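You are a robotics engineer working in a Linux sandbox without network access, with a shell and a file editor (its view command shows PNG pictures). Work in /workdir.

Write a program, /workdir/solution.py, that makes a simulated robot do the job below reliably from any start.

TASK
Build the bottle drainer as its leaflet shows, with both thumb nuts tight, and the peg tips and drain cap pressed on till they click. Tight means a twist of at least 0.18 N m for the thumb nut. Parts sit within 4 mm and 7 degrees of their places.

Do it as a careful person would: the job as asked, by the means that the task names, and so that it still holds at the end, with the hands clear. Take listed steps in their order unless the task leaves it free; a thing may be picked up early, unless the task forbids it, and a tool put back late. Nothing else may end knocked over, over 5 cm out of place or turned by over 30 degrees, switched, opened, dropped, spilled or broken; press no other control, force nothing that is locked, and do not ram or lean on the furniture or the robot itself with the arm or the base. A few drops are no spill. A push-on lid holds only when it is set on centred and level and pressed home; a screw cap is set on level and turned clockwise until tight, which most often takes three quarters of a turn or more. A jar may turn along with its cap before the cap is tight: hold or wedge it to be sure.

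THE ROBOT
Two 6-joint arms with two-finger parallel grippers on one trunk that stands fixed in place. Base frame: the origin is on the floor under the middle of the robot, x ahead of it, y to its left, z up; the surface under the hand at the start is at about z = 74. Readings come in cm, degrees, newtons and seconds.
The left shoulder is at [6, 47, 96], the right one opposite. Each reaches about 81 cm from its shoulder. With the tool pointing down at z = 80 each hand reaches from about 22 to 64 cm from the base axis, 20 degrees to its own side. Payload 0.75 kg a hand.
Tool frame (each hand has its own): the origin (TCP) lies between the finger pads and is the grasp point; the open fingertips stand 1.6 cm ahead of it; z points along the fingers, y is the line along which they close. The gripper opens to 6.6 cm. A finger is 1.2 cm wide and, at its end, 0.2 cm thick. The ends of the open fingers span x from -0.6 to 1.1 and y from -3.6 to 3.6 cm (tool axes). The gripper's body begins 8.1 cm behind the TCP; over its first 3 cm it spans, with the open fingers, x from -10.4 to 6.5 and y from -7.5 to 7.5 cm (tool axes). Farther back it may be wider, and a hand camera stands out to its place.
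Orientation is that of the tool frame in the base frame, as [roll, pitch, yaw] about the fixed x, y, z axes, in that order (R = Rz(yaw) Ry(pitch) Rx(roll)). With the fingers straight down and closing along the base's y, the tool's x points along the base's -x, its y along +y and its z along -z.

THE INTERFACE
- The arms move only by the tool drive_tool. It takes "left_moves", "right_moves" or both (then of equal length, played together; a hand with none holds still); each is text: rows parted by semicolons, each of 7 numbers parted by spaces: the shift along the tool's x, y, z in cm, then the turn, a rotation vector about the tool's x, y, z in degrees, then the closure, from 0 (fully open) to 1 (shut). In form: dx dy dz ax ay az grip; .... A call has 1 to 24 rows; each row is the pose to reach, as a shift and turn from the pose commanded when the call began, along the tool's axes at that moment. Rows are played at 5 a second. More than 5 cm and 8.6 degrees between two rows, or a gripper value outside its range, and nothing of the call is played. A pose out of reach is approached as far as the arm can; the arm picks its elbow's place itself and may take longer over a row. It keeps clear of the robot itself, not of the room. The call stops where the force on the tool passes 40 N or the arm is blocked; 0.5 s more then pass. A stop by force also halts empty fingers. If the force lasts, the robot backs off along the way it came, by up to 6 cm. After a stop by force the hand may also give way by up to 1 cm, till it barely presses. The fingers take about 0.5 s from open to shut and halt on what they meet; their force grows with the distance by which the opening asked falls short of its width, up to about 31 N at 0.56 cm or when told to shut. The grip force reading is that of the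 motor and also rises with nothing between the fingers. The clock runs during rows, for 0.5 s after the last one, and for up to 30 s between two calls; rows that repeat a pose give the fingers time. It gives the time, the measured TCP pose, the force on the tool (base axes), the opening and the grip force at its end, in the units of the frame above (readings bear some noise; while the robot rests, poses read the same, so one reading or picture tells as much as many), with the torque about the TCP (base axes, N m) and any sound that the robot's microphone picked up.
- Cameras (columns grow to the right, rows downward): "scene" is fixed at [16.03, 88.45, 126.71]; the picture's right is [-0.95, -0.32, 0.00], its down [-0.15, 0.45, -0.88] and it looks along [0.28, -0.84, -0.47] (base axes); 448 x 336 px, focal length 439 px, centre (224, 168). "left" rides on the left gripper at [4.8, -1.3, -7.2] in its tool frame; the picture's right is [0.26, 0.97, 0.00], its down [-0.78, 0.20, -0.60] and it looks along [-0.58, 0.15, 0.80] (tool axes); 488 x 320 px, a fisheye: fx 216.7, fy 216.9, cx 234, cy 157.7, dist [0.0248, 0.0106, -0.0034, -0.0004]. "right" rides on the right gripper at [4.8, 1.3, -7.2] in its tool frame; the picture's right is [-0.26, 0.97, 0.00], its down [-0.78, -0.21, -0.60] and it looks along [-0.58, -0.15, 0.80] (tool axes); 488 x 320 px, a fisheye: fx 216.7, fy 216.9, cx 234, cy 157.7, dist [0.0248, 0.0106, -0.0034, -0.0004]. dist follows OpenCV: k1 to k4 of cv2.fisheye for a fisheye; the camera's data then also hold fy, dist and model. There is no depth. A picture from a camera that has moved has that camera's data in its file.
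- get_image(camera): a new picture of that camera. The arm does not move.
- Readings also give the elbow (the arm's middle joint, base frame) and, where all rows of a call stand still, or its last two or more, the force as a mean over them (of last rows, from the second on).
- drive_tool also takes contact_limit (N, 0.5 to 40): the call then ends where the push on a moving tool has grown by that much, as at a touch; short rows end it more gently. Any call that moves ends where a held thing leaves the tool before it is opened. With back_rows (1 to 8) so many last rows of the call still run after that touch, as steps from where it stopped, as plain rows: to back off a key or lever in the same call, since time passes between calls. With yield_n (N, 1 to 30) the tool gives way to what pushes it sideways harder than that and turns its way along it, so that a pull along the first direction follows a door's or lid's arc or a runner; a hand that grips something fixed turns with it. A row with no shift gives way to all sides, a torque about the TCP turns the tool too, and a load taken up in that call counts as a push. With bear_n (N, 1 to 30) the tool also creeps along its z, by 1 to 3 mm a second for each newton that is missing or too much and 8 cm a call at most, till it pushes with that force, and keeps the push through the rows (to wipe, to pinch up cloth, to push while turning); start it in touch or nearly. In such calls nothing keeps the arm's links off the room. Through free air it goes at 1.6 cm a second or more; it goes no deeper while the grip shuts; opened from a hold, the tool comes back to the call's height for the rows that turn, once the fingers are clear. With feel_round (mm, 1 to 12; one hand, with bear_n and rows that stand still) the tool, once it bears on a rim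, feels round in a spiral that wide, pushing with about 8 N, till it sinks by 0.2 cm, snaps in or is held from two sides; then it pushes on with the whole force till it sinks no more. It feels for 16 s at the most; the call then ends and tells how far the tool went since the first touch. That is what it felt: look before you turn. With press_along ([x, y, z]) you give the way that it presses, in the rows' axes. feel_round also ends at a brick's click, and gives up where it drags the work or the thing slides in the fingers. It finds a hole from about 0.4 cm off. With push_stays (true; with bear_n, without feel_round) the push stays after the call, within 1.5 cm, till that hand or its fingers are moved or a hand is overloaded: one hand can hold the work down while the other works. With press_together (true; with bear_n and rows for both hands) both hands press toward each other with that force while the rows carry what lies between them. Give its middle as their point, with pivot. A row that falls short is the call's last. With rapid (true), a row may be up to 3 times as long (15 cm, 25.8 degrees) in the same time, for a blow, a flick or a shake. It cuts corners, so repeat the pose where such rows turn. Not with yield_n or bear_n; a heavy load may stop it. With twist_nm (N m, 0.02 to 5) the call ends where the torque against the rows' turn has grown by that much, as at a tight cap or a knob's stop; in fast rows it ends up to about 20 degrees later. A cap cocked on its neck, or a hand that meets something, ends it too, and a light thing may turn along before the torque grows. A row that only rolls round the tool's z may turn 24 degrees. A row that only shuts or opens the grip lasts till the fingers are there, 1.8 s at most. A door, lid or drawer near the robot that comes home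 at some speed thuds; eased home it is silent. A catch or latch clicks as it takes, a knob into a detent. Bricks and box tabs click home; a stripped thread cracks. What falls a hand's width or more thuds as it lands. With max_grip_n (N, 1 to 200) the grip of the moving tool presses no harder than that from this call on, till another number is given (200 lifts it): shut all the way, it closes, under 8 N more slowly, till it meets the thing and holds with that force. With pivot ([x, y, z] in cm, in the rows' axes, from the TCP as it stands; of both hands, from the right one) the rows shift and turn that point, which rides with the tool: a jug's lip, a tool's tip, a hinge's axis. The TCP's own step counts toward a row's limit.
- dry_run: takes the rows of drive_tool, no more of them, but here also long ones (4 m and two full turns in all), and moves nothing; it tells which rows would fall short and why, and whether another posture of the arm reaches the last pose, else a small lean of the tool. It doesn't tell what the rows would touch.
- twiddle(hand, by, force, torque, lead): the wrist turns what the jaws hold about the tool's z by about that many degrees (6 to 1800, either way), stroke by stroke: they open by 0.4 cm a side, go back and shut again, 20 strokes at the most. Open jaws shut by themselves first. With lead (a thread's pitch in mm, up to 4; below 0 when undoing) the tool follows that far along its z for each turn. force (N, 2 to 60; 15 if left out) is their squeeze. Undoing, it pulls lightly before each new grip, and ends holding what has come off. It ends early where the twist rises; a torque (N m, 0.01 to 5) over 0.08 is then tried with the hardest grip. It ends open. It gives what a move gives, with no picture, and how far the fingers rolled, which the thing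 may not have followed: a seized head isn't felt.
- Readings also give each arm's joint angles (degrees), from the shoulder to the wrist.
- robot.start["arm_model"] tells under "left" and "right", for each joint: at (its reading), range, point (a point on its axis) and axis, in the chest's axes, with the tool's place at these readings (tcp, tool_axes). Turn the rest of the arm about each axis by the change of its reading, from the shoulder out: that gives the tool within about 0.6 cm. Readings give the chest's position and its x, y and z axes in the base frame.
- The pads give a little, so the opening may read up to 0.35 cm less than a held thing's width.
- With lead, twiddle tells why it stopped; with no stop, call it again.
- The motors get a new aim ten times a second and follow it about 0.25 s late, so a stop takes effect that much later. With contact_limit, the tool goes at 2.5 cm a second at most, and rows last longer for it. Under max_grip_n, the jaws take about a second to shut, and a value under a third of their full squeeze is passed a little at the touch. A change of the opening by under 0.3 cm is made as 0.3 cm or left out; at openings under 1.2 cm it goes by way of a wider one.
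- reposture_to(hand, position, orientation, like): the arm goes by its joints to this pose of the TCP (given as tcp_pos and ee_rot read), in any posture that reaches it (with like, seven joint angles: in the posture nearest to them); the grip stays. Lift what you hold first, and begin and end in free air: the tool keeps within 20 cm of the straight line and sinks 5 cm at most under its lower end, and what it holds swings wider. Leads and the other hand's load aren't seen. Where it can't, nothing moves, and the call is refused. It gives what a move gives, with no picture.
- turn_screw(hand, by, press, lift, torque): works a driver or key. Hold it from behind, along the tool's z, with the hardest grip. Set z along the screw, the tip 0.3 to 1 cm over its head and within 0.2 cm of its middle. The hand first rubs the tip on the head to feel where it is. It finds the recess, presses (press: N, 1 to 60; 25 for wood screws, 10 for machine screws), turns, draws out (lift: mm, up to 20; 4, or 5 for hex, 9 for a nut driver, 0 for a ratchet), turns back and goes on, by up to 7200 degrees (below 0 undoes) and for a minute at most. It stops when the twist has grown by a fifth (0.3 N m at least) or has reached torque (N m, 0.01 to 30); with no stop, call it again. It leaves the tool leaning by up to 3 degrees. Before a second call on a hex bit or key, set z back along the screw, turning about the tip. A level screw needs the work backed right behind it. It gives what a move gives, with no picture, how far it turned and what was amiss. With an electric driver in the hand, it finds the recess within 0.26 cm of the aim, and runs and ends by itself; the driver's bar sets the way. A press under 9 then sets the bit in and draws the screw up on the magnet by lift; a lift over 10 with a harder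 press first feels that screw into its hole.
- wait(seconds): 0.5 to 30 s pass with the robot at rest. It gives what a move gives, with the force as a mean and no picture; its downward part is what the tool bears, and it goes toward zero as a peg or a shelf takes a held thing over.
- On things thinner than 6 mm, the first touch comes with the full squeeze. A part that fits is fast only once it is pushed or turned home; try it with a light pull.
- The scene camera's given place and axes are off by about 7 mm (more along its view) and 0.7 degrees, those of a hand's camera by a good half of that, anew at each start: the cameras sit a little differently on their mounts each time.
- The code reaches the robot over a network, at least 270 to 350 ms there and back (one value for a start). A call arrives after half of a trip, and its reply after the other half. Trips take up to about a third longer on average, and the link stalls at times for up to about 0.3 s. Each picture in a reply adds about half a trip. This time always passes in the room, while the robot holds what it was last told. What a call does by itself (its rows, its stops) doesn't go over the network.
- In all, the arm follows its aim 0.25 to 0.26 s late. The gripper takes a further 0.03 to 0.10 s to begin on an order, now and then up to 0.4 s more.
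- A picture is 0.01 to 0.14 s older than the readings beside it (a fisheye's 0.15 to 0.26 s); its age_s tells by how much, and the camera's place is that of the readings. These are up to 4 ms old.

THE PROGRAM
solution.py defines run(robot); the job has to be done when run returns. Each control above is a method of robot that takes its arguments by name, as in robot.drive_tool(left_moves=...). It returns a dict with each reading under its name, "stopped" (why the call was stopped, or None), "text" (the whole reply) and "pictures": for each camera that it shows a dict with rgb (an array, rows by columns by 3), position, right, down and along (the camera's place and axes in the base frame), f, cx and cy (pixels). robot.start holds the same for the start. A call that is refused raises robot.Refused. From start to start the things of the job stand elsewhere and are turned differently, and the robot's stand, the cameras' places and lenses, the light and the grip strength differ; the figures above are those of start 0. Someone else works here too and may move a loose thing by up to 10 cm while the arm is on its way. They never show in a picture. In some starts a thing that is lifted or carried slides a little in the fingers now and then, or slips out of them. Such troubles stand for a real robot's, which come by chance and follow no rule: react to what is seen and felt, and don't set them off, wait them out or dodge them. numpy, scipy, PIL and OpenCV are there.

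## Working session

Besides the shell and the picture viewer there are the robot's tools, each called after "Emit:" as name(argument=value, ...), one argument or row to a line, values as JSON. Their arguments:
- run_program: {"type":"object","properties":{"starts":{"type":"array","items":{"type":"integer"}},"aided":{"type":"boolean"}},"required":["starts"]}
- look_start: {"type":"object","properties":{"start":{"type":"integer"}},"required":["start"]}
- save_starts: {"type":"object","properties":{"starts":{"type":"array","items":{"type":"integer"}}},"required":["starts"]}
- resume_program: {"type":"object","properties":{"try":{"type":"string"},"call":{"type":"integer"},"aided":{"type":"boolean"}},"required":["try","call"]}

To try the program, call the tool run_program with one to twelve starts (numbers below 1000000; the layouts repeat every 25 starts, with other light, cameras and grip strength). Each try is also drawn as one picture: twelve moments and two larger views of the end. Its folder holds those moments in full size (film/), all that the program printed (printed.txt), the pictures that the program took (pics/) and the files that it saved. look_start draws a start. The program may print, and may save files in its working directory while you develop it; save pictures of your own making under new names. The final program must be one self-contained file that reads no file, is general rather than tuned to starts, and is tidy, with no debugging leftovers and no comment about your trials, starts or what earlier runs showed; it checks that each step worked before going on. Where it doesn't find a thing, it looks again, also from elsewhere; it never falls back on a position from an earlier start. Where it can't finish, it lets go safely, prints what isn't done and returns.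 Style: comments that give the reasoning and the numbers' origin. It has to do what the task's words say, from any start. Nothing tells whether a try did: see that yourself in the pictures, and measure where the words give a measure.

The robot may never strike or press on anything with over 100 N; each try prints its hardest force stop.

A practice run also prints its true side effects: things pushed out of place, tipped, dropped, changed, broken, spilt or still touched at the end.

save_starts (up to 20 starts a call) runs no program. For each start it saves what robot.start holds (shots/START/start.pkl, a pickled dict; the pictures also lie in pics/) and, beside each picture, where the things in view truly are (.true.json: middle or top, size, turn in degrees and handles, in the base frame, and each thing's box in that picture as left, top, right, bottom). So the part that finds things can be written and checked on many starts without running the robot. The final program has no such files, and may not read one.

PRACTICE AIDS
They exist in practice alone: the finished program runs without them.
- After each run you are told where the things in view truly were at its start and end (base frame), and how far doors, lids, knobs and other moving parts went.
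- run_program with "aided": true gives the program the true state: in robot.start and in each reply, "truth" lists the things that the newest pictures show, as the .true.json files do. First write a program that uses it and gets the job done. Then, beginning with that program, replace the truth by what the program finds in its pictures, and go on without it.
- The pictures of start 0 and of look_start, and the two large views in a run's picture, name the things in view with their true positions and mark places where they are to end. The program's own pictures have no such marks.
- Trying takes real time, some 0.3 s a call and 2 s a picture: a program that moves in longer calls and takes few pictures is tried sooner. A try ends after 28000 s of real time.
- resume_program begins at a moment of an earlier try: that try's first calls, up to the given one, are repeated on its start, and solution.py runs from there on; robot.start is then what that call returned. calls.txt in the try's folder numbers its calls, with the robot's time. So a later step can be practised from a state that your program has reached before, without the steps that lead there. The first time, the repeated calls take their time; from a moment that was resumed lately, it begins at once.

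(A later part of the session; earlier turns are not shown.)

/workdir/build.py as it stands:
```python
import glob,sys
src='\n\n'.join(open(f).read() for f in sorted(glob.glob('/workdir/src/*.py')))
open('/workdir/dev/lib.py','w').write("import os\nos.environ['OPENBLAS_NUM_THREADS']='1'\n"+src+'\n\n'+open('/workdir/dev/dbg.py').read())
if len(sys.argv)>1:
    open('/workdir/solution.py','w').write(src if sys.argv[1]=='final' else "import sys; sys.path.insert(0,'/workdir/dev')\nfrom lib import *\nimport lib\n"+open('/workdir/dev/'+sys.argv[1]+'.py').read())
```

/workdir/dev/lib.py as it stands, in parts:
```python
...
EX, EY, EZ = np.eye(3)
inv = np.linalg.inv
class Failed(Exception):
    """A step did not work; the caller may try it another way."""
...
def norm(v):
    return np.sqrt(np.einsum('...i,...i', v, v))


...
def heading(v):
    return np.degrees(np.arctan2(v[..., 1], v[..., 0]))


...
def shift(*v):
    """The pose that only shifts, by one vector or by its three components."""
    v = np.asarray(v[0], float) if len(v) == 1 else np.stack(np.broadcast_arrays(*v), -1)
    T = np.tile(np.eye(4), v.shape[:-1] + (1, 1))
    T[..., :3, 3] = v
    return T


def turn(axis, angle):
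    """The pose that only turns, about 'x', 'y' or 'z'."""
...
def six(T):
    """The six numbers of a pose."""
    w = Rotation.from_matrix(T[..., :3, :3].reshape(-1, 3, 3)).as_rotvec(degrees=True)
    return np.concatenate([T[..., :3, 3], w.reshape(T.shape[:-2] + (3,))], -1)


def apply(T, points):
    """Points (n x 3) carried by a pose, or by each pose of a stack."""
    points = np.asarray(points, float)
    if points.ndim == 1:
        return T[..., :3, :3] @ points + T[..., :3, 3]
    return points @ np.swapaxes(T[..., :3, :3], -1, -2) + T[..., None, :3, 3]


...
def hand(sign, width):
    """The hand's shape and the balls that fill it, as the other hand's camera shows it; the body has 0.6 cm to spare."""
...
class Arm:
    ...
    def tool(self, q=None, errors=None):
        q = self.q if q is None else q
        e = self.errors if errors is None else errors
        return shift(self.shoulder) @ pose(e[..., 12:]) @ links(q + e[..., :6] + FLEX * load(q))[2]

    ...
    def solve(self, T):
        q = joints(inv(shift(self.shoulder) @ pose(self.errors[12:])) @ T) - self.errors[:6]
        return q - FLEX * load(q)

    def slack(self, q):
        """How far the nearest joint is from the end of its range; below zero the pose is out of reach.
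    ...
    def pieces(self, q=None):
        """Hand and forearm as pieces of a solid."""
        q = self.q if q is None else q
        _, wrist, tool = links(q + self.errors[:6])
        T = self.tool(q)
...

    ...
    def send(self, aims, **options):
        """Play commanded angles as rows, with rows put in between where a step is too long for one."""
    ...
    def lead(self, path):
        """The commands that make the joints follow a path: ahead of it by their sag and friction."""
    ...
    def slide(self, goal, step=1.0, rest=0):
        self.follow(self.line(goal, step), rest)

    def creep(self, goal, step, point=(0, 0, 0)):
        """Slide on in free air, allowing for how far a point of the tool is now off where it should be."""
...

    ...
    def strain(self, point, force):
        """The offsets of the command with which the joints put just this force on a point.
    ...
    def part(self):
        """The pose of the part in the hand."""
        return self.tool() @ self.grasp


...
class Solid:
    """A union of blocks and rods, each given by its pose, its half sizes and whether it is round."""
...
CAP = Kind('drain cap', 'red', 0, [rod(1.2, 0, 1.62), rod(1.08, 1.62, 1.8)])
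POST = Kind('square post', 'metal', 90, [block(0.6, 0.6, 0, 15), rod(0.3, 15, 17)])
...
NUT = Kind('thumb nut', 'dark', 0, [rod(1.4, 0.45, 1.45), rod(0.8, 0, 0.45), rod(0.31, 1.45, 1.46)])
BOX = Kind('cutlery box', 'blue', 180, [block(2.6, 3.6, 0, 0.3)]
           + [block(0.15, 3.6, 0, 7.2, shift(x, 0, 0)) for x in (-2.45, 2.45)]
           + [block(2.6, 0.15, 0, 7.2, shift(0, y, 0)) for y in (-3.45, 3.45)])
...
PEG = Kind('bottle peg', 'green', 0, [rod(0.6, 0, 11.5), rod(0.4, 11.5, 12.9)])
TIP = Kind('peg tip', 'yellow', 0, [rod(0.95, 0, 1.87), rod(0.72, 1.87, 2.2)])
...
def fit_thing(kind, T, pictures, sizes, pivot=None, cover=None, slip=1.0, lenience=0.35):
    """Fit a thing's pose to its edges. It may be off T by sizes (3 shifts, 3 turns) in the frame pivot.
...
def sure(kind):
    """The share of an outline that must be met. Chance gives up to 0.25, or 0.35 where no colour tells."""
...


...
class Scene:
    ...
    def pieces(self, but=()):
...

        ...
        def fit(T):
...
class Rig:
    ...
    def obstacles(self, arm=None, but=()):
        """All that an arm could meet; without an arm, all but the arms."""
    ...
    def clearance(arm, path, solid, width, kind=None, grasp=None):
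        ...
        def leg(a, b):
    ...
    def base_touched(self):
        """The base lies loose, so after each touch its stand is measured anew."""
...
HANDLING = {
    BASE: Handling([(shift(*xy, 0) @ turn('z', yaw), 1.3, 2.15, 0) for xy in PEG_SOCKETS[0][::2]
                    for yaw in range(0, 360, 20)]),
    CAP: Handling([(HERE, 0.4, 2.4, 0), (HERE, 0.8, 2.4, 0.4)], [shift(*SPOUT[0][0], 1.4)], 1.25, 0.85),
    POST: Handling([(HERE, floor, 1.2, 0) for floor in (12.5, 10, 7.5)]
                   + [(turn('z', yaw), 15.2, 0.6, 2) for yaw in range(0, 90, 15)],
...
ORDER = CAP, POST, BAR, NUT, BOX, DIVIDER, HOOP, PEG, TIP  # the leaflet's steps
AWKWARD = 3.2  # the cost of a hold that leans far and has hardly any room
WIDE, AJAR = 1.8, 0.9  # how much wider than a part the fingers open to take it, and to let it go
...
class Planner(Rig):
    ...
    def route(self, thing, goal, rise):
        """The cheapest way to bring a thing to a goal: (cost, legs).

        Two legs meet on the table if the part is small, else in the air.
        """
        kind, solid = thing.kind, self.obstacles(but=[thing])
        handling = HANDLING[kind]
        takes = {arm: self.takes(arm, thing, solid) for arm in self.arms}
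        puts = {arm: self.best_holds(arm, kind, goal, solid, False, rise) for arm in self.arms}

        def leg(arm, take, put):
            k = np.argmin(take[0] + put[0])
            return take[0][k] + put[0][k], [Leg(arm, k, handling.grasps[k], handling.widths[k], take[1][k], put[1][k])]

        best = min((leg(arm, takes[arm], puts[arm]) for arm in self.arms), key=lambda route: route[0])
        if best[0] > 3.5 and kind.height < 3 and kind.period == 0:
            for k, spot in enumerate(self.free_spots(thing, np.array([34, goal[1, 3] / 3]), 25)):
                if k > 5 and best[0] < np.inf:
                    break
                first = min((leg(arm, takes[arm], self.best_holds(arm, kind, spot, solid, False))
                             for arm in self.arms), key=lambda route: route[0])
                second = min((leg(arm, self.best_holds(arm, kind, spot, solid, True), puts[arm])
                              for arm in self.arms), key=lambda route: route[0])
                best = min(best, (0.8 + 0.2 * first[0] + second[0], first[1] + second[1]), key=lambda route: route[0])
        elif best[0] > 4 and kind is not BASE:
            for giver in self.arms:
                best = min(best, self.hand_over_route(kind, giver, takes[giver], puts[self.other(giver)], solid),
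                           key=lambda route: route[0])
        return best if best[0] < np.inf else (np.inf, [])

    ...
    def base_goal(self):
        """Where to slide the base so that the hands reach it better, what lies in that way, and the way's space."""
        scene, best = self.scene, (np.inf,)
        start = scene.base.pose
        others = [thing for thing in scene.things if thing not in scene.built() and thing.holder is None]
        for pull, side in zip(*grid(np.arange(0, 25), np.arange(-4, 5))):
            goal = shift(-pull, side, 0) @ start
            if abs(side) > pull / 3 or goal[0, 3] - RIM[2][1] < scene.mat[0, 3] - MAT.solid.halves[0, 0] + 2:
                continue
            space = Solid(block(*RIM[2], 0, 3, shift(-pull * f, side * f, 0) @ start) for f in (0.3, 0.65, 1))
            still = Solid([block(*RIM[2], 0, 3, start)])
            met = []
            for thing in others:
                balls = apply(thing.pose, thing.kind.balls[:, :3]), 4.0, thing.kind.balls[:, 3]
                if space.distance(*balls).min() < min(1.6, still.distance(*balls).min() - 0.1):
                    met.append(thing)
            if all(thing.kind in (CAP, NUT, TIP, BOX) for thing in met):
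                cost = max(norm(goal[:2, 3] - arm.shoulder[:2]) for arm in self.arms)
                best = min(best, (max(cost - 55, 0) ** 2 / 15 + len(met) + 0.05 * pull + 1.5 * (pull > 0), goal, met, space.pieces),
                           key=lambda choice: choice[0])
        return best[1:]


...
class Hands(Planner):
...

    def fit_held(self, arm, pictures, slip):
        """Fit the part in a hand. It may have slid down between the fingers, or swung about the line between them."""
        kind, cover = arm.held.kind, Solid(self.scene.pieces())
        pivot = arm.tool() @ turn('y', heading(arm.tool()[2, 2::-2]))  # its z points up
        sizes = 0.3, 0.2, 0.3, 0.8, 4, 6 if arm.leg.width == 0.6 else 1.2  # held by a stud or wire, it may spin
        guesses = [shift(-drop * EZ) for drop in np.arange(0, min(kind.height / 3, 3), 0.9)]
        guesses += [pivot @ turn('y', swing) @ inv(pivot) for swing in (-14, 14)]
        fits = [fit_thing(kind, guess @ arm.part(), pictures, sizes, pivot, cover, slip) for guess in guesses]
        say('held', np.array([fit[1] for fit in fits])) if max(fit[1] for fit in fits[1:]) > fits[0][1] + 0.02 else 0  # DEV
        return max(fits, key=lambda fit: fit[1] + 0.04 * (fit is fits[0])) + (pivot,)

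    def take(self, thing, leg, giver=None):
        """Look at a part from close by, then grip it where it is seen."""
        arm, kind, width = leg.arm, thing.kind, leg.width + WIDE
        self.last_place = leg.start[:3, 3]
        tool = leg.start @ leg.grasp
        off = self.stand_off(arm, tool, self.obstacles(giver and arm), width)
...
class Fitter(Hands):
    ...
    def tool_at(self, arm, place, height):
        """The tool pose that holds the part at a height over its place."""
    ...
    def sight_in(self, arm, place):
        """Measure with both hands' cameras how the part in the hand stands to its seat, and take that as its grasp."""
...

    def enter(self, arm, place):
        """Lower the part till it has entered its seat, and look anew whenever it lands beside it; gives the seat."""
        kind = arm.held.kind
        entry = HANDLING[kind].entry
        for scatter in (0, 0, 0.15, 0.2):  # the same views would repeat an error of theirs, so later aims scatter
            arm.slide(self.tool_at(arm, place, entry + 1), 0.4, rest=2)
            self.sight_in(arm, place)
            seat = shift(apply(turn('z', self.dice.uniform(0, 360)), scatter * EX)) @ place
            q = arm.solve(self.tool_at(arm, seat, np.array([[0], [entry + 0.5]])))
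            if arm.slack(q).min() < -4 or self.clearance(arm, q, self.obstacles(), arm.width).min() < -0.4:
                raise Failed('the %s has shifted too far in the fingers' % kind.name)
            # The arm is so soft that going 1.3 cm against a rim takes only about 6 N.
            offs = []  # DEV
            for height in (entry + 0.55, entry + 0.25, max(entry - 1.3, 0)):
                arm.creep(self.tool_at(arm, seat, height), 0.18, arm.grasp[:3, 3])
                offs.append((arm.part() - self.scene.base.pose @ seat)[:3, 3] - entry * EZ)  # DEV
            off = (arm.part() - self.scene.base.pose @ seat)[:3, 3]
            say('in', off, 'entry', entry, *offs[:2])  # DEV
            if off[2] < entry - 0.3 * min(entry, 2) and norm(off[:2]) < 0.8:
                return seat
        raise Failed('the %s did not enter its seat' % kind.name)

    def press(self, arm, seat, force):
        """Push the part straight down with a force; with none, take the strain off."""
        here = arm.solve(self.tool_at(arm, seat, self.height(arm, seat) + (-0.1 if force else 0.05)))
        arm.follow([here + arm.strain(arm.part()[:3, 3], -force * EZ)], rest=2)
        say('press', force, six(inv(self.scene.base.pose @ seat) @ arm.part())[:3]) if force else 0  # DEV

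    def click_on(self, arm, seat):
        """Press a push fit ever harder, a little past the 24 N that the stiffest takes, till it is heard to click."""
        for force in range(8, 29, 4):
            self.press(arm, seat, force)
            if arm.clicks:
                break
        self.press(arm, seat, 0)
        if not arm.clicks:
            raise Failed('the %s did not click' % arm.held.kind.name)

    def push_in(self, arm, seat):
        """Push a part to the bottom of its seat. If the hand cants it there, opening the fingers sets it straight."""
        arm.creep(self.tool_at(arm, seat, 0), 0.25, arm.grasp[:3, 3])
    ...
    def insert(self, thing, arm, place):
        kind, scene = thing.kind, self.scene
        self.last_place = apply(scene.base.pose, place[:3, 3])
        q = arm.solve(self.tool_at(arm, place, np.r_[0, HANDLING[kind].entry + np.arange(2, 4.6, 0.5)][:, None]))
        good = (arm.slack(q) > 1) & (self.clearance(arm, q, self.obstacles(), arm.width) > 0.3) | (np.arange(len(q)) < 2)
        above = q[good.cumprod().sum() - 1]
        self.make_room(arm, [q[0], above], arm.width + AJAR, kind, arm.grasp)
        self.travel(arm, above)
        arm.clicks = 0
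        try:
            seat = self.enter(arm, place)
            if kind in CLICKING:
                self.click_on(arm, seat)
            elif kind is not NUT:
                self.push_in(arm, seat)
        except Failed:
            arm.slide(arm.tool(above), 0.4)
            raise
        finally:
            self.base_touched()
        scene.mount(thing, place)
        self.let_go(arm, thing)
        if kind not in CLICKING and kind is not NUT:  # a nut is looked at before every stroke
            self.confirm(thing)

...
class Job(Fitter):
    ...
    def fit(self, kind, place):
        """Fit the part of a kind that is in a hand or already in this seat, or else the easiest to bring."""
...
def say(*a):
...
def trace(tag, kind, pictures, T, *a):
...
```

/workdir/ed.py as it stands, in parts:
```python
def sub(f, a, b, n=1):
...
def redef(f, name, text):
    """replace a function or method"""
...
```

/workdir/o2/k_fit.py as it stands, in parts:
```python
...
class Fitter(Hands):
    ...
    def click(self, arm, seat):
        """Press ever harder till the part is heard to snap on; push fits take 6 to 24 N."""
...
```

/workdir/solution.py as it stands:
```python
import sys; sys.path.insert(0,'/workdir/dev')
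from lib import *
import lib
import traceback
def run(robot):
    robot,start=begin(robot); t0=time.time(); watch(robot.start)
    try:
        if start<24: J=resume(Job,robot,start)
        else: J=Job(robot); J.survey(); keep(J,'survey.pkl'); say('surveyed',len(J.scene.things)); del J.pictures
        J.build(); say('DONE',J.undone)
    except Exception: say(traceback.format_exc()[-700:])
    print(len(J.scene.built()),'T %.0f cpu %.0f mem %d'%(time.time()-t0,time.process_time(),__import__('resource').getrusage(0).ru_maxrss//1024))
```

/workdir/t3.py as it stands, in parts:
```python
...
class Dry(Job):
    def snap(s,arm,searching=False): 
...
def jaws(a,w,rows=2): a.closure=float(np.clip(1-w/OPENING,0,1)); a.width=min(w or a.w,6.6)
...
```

```bash
cd /workdir; cat > /tmp/p.py <<'E'
from ed import *
redef('j','fit_held','''
    def fit_held(self, arm, pictures, slip):
        """Fit the part in a hand. It may have slid down between the fingers, or swung about the line between them.

        Both are rare, and a wrong guess can gain 0.1 of the outline by chance, so such guesses bear a handicap.
        """
        kind, cover = arm.held.kind, Solid(self.scene.pieces())
        pivot = arm.tool() @ turn('y', heading(arm.tool()[2, 2::-2]))  # its z points up
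        # The tilt of a short part hardly shows; one that is held by a stud or wire may spin.
        sizes = 0.3, 0.2, 0.3, 0.8, 2.5 if kind in SMALL else 4, 6 if arm.leg.width == 0.6 else 1.2
        guesses = [(shift(-drop * EZ), 0.04 * (drop > 0)) for drop in np.arange(0, min(kind.height / 4, 1.3), 0.6)]
        guesses += [(pivot @ turn('y', swing) @ inv(pivot), 0.2) for swing in (-14, 14)]
        fits = [fit_thing(kind, guess @ arm.part(), pictures, sizes, pivot, cover, slip) for guess, _ in guesses]
        say('held', np.array([fit[1] for fit in fits])) if max(fit[1] for fit in fits[1:]) > fits[0][1] + 0.04 else 0  # DEV
        return fits[np.argmax([fit[1] - handicap for fit, (_, handicap) in zip(fits, guesses)])] + (pivot,)
''')
sub('i',"AWKWARD = 3.2","SMALL = CAP, NUT, TIP\nAWKWARD = 3.2")
sub('i',"kind.height < 3 and kind.period == 0:","kind in SMALL:")
sub('i',"thing.kind in (CAP, NUT, TIP, BOX)","thing.kind in (*SMALL, BOX)")
redef('k','enter','''
    def enter(self, arm, place):
        """Lower the part till it has entered its seat, and look anew whenever it lands beside it; gives the seat."""
        kind = arm.held.kind
        entry = HANDLING[kind].entry
        for scatter in (0, 0, 0.15, 0.2):  # the same views would repeat an error of theirs, so later aims scatter
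            arm.slide(self.tool_at(arm, place, entry + 1), 0.4, rest=2)
            self.sight_in(arm, place)
            seat = shift(apply(turn('z', self.dice.uniform(0, 360)), scatter * EX)) @ place
            q = arm.solve(self.tool_at(arm, seat, np.array([[0], [entry + 0.5]])))
            if arm.slack(q).min() < -4 or self.clearance(arm, q, self.obstacles(), arm.width).min() < -0.4:
                raise Failed('the %s has shifted too far in the fingers' % kind.name)
            # The arm is so soft that going 1.3 cm against a rim takes only about 6 N.
            offs = []  # DEV
            for height in (entry + 0.55, entry + 0.25, max(entry - 1.3, 0)):
                arm.creep(self.tool_at(arm, seat, height), 0.18, arm.grasp[:3, 3])
                offs.append((arm.part() - self.scene.base.pose @ seat)[:3, 3] - entry * EZ)  # DEV
            off = (arm.part() - self.scene.base.pose @ seat)[:3, 3]
            say('in', off, 'entry', entry, *offs[:2])  # DEV
            self.base_touched()
            if off[2] < entry - 0.3 * min(entry, 2) and norm(off[:2]) < 0.8 and (kind in SMALL or self.sinks(arm, seat)):
                return seat
        raise Failed('the %s did not enter its seat' % kind.name)

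    def sinks(self, arm, seat):
        """Push a part down lightly, and tell whether it is so far in its seat that it would stay there by itself.

        A slide in the fingers is hard to tell from a picture, so only a part at the very bottom is credited with one.
        """
        kind = arm.held.kind
        arm.creep(self.tool_at(arm, seat, 0), 0.25, arm.grasp[:3, 3])
        self.press(arm, seat, 7)
        slid = max((arm.tool() @ inv(arm.leg.grasp) - arm.part())[2, 3], 0)
        if self.height(arm, seat) > max(0.6 * HANDLING[kind].entry - slid, 0.45):
            return False
        if kind not in (POST, PEG):
            return True
        # A long part can also swing in the fingers and go down beside its socket.
        pictures = [self.snap(each) for each in self.arms]
        T, share = self.fit_held(arm, pictures, 1.0)[:2]
        trace('sunk', kind, pictures, T, share, (T - self.scene.base.pose @ seat)[:3, 3])  # DEV
        return share < sure(kind) or norm((T - self.scene.base.pose @ seat)[:2, 3]) < 1.1
''')
redef('k','press','''
    def press(self, arm, seat, force):
        """Push the part straight down with a force; with none, take the strain off.

        Friction alone can read as 30 N in an outstretched arm, so here a stop on force is no sign of trouble.
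        """
        here = arm.solve(self.tool_at(arm, seat, self.height(arm, seat) + (-0.1 if force else 0.05)))
        arm.send(arm.lead([here + arm.strain(arm.part()[:3, 3], -force * EZ)] * 3))
        say('press', force, six(inv(self.scene.base.pose @ seat) @ arm.part())[:3]) if force else 0  # DEV
''')
redef('k','click_on','''
    def click_on(self, arm, seat):
        """Press a push fit ever harder, a little past the 24 N that the stiffest takes, till it is heard to click."""
        for force in range(8, 29, 4):
            if not arm.clicks and arm.width > arm.leg.width / 2:
                self.press(arm, seat, force)
        if arm.clicks and self.height(arm, seat) > 0.5:  # a stop on force has made the hand back off
            arm.slide(self.tool_at(arm, seat, 0), 0.25, rest=1)
        self.press(arm, seat, 0)
        if not arm.clicks:
            raise Failed('the %s did not click' % arm.held.kind.name)
''')
redef('k','push_in','''
    def push_home(self, arm, seat):
        """If the hand cants a part short of the bottom of its seat, opening the fingers sets it straight."""
        if self.height(arm, seat) > 0.15:
            self.press(arm, seat, 0)
            arm.jaws(arm.leg.width + AJAR)
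            arm.jaws(0)
            if arm.width > arm.leg.width - 0.4:
                self.press(arm, seat, 14)
        self.press(arm, seat, 0)
''')
sub('k',"self.push_in(arm, seat)","self.push_home(arm, seat)")
E
PYTHONPATH=. python /tmp/p.py; python build.py; cat src/c_base.py | sed -n 1,75p; cat t3.py
```

```text
# ---------------------------------------------------------------- pictures

def balanced(rgb, gains):
    return np.ascontiguousarray(np.minimum(np.rint(rgb * np.float32(gains / gains.min())), 255), np.uint8)


class Picture:
    """A picture from a hand's fisheye camera, with the camera's pose as well as it is known."""

    def __init__(self, arm):
        data = arm.robot.get_image(camera=arm.side)['pictures'][arm.side]
        self.arm, self.q, self.width = arm, arm.q, arm.width
        self.rgb = balanced(data['rgb'], arm.gains)
        self.focal = np.array([data['f'], data.get('fy', data['f'])])
        self.centre = np.array([data['cx'], data['cy']])
        self.lens = np.r_[data['dist'][::-1], 1]
        self.camera = arm.tool() @ arm.eye()
        self.free = self.other_arm = None  # which pixels show the room, and the other arm's shape at the time
        self.sighting, self.share = None, 0  # the base as fitted in this picture, and the share of its edges met

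    def project(self, points):
        """Pixels for points in the camera's frame."""
        off = norm(points[..., :2]) + 1e-12
        angle = np.minimum(np.arctan2(off, points[..., 2]), 1.6)
        return self.centre + self.focal * points[..., :2] * (angle * np.polyval(self.lens, angle ** 2) / off)[..., None]

    def pixels(self, points):
        return self.project(apply(inv(self.camera), points))

    def rays(self, pixels):
        """Unit directions in the camera's frame."""
        v = (pixels - self.centre) / self.focal
        angles = np.linspace(0, 1.6, 400)
        angle = np.interp(norm(v), angles * np.polyval(self.lens, angles ** 2), angles)[..., None]
        return np.concatenate([unit(v) * np.sin(angle), np.cos(angle)], -1)

    def brightness(self, blur):
        """Log brightness, so that an edge counts alike in light and shade; blue counts little, as the mat is blue."""
        return cv2.GaussianBlur(np.log(self.rgb.astype(np.float32) @ np.float32([0.45, 0.45, 0.1]) + 25), (0, 0), blur)


def sample(image, pixels):
    """An image's values at pixels of any array shape; zero outside."""
    flat_pixels = pixels.reshape(-1, 2).astype(np.float32)
    count = len(flat_pixels)
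    padded = np.resize(flat_pixels, (count // 1024 + 1, 1024, 2))  # remap takes only short rows
    values = cv2.remap(image, padded, None, cv2.INTER_LINEAR)
    return values.reshape((-1,) + image.shape[2:])[:count].reshape(pixels.shape[:-1] + image.shape[2:])


# ---------------------------------------------------------------- the base
# Its frame lies on the table under its middle: x towards the box's end, y towards the posts' side. The
# sizes were measured in close pictures. For each kind of socket: places, top, outer and inner half size.
HOOP_SOCKETS = [(-13.48 + 3.393 * k, y) for k in range(4) for y in (1.25, -6.24)], 2.64, 0.72, 0.28
PEG_SOCKETS = [(x, y) for y in (0.5, -5.99) for x in (1.19, 6.18)], 3.44, 1.075, 0.585
SPOUT = [(12.17, -7.19)], 2.55, 0.68, 0.32
POST_SOCKETS = [(-11.98, 7.39), (11.98, 7.39)], 4.3, (1.14, 1.14), (0.6, 0.6)
SEAT = [(12.165, -0.505)], 2.265, (3.06, 4.06), (2.65, 3.65)
RIM = [(0, 0)], 1.775, (16, 10), (15.525, 9.525)
FLOOR = 1.0  # of the tray and of every socket


def base_edges():
    """Points on the edges of the base's top faces: place, direction, and the way to the bright top face."""
    edges = []
    for places, top, outer, inner in (HOOP_SOCKETS, PEG_SOCKETS, POST_SOCKETS, SEAT, RIM):
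        for x, y in places:
            for size, side in ((outer, -1), (inner, 1)):
                if np.isscalar(size):
                    frames = turn('z', np.linspace(0, 360, int(15 * outer), endpoint=False)) @ shift(size * EX)
                else:
                    frames = np.concatenate([
                        turn('z', 90 * k) @ shift(out, np.linspace(0.3 - half, half - 0.3, int(2.4 * half) + 2), 0)
                        for k, (out, half) in enumerate([size, size[::-1]] * 2)])
                edges.append(np.stack([frames[:, :3, 3] + (x, y, top), frames[:, :3, 1], side * frames[:, :3, 0]], 1))
# offline run of the job's planning, with ways, on the saved surveys
import sys; sys.path.insert(0,'dev')
import lib,traceback
from lib import *
lib.say=lib.print=lambda *a: None
class Dry(Job):
    def snap(s,arm,searching=False): 
        p=Picture.__new__(Picture); p.camera=arm.tool()@arm.eye(); p.share=1; return p
    def settle(s,p): pass
    def look_again(s,near): pass
    def stroke(s,nut):
        arm,tools=Job.stroke(s,nut); out.append('r%s%d/%d'%(arm.side[0],4*len(tools),between(tools[0,:3,2],-EZ))); arm.w=2.7; arm.n=0; return arm,tools
    def take(s,thing,leg,giver=None):
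        leg.arm.w=leg.width-.1; out.append({BASE:'|B'}.get(thing.kind,'' if thing.kind is s.kind else '|'+thing.kind.name.split()[-1][:3]+' ')+'>'*bool(giver)+legs_text([leg])+('_' if leg.end[2,3]<74.1 else '')+(str(leg.end[:2,3].round()) if thing.kind is BASE else '')); s.kind=thing.kind
        Job.take(s,thing,leg,giver)
    def insist(s,step,*a):
        def f(*a):
            try: step(*a)
            except Failed as e:
                if not s.whim: out.append('**%s %s**'%(e,[f.name for f in traceback.extract_tb(e.__traceback__)[1:]])); keep((s.arms,s.scene),'v/fail%d.pkl'%layout)
                raise
        return Job.insist(s,f,*a)
def follow(a,path,rest=0):
    if a.slack(np.array(path)).min()<-2.5: raise Failed('slack %.0f'%a.slack(np.array(path)).min())
    a.q=a.goal=path[-1]
def jaws(a,w,rows=2): a.closure=float(np.clip(1-w/OPENING,0,1)); a.width=min(w or a.w,6.6)
def work(a,*q): a.n+=a.closure==1; return (a.n>20)*1.
Arm.work=work; Arm.follow=follow; Arm.jaws=jaws; Arm.play=lambda *a:None; Arm.strain=lambda a,*r:setattr(a,"clicks",1) or 0
lib.fit_thing=lambda kind,T,*a,**k:(T,1,np.eye(6)*1e-4); lib.trace=lib.true_off=lambda *a:None
for s in eval(sys.argv[1]):
    arms,S,st,sc=pickle.load(open(f'v/survey{s}.pkl','rb')); t0=time.process_time(); layout=s
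    P=Dry.__new__(Dry); P.arms=arms; P.scene=sc; P.stands=st; P.whim=0; P.dice=np.random.default_rng(1); P.kind=None; P.undone=[]; P.robot=type('R',(),{'Refused':ZeroDivisionError}); sc.missing=[]
    for t in sc.things: t.origin=t.pose
    sc.mat=sc.mat.copy()
    for a in arms: a.goal=a.q=P.home(a); a.held=a.grasp=None; a.closure=0
    out=['%d: %s %d'%(s,sc.base.pose[:2,3].round(),heading(sc.base.pose[:3,0]))]
    try: P.build()
    except Failed as e: out.append('GAVE UP')
    out+=P.undone
    print(' '.join(out).replace('.',''),'%.0fs'%(time.process_time()-t0),flush=True)
```

```bash
cd /workdir; ls runs/015_start55 | head -20; sed -n 200,203p runs/015_start55/calls.txt | cut -c1-300; ls runs/015_start55/pics | wc -l; du -sh runs; df -h . | tail -1; /usr/bin/time -f %MkB python t3.py "[8,23,3,14]" 2>&1 | cut -c1-420
```

```text
calls.txt
fail1074.pkl
fail1111.pkl
fail1140.pkl
fail1172.pkl
fail1223.pkl
fail1259.pkl
fail161.pkl
film
film.png
look1086.pkl
look1135.pkl
look1160.pkl
look1195.pkl
look1247.pkl
look172.pkl
out.txt
pics
printed.txt
solution.py
200 502.5 s drive_tool
201 503.9 s drive_tool
202 506.4 s drive_tool
203 533.5 s drive_tool
452
6.2G	runs
/dev/vda        252G  7.8G   74G  10% /
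bash: line 192: /usr/bin/time: No such file or directory
```

```bash
cd /workdir; echo "import resource; print('mem',resource.getrusage(0).ru_maxrss//1024)" >> t3.py; (python t3.py "[8,23]" > /tmp/o1 2>&1 & python t3.py "[3,14]" > /tmp/o2 2>&1; wait); cat /tmp/o1 /tmp/o2 | cut -c1-420
```

```text
8: [58  3] 98 |tip R5_ L5_ |nut R5_ |BL25_[45  1] |cap L30 |pos R35 R25 |bar L10 |nut R30 rl300/0 R0 rr300/0 |box L15 |div L5 |hoo L70s >R0 L45 L30 L30 |peg R40 R30 R30 R20 |tip L20 L10 L10 R30 25s
23: [54 -5] -89 |BR10_[50 -4] |cap R25 |pos R45 >L55 R15 |bar R45 |nut R10_ L30 rl116/45 R20 rr136/25 |box L20 >R50 |div L50 >R20 |hoo L21 L16 L10 L5 |peg R15 R10 R5 R5 |tip R10 R5 L35 L40 34s
mem 158
3: [63 -6] -84 |tip L10_ |nut R5_ R5_ |BR20_[51 -7] |cap R5 |pos R45 >L55 R15 |bar L20 >R55 |nut L45 rl100/45 R20 rr144/40 |box L25 >R50 |div L60 >R10 |hoo L29 L21 L18 L36 |peg R15 R10 R5 R0 |tip R10 L50 L45 L35 37s
14: [54  3] -90 |box L0_ |tip R5_ R10_ |BL15_[43  3] |cap R5 |pos R45 >L55 R15 |bar L35 |nut R0_ L35 rl300/0 R25 rr148/25 |box L50 >R30 |div L60 >R10 |hoo L5 L5 L5 L15 |peg R20 R10 R10 R5 |tip R10 R5 L15 L35 72s
mem 191
```

```bash
cd /workdir; python build.py e6; rm -rf o4; cp -r src o4
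```

```text
(no output)
```

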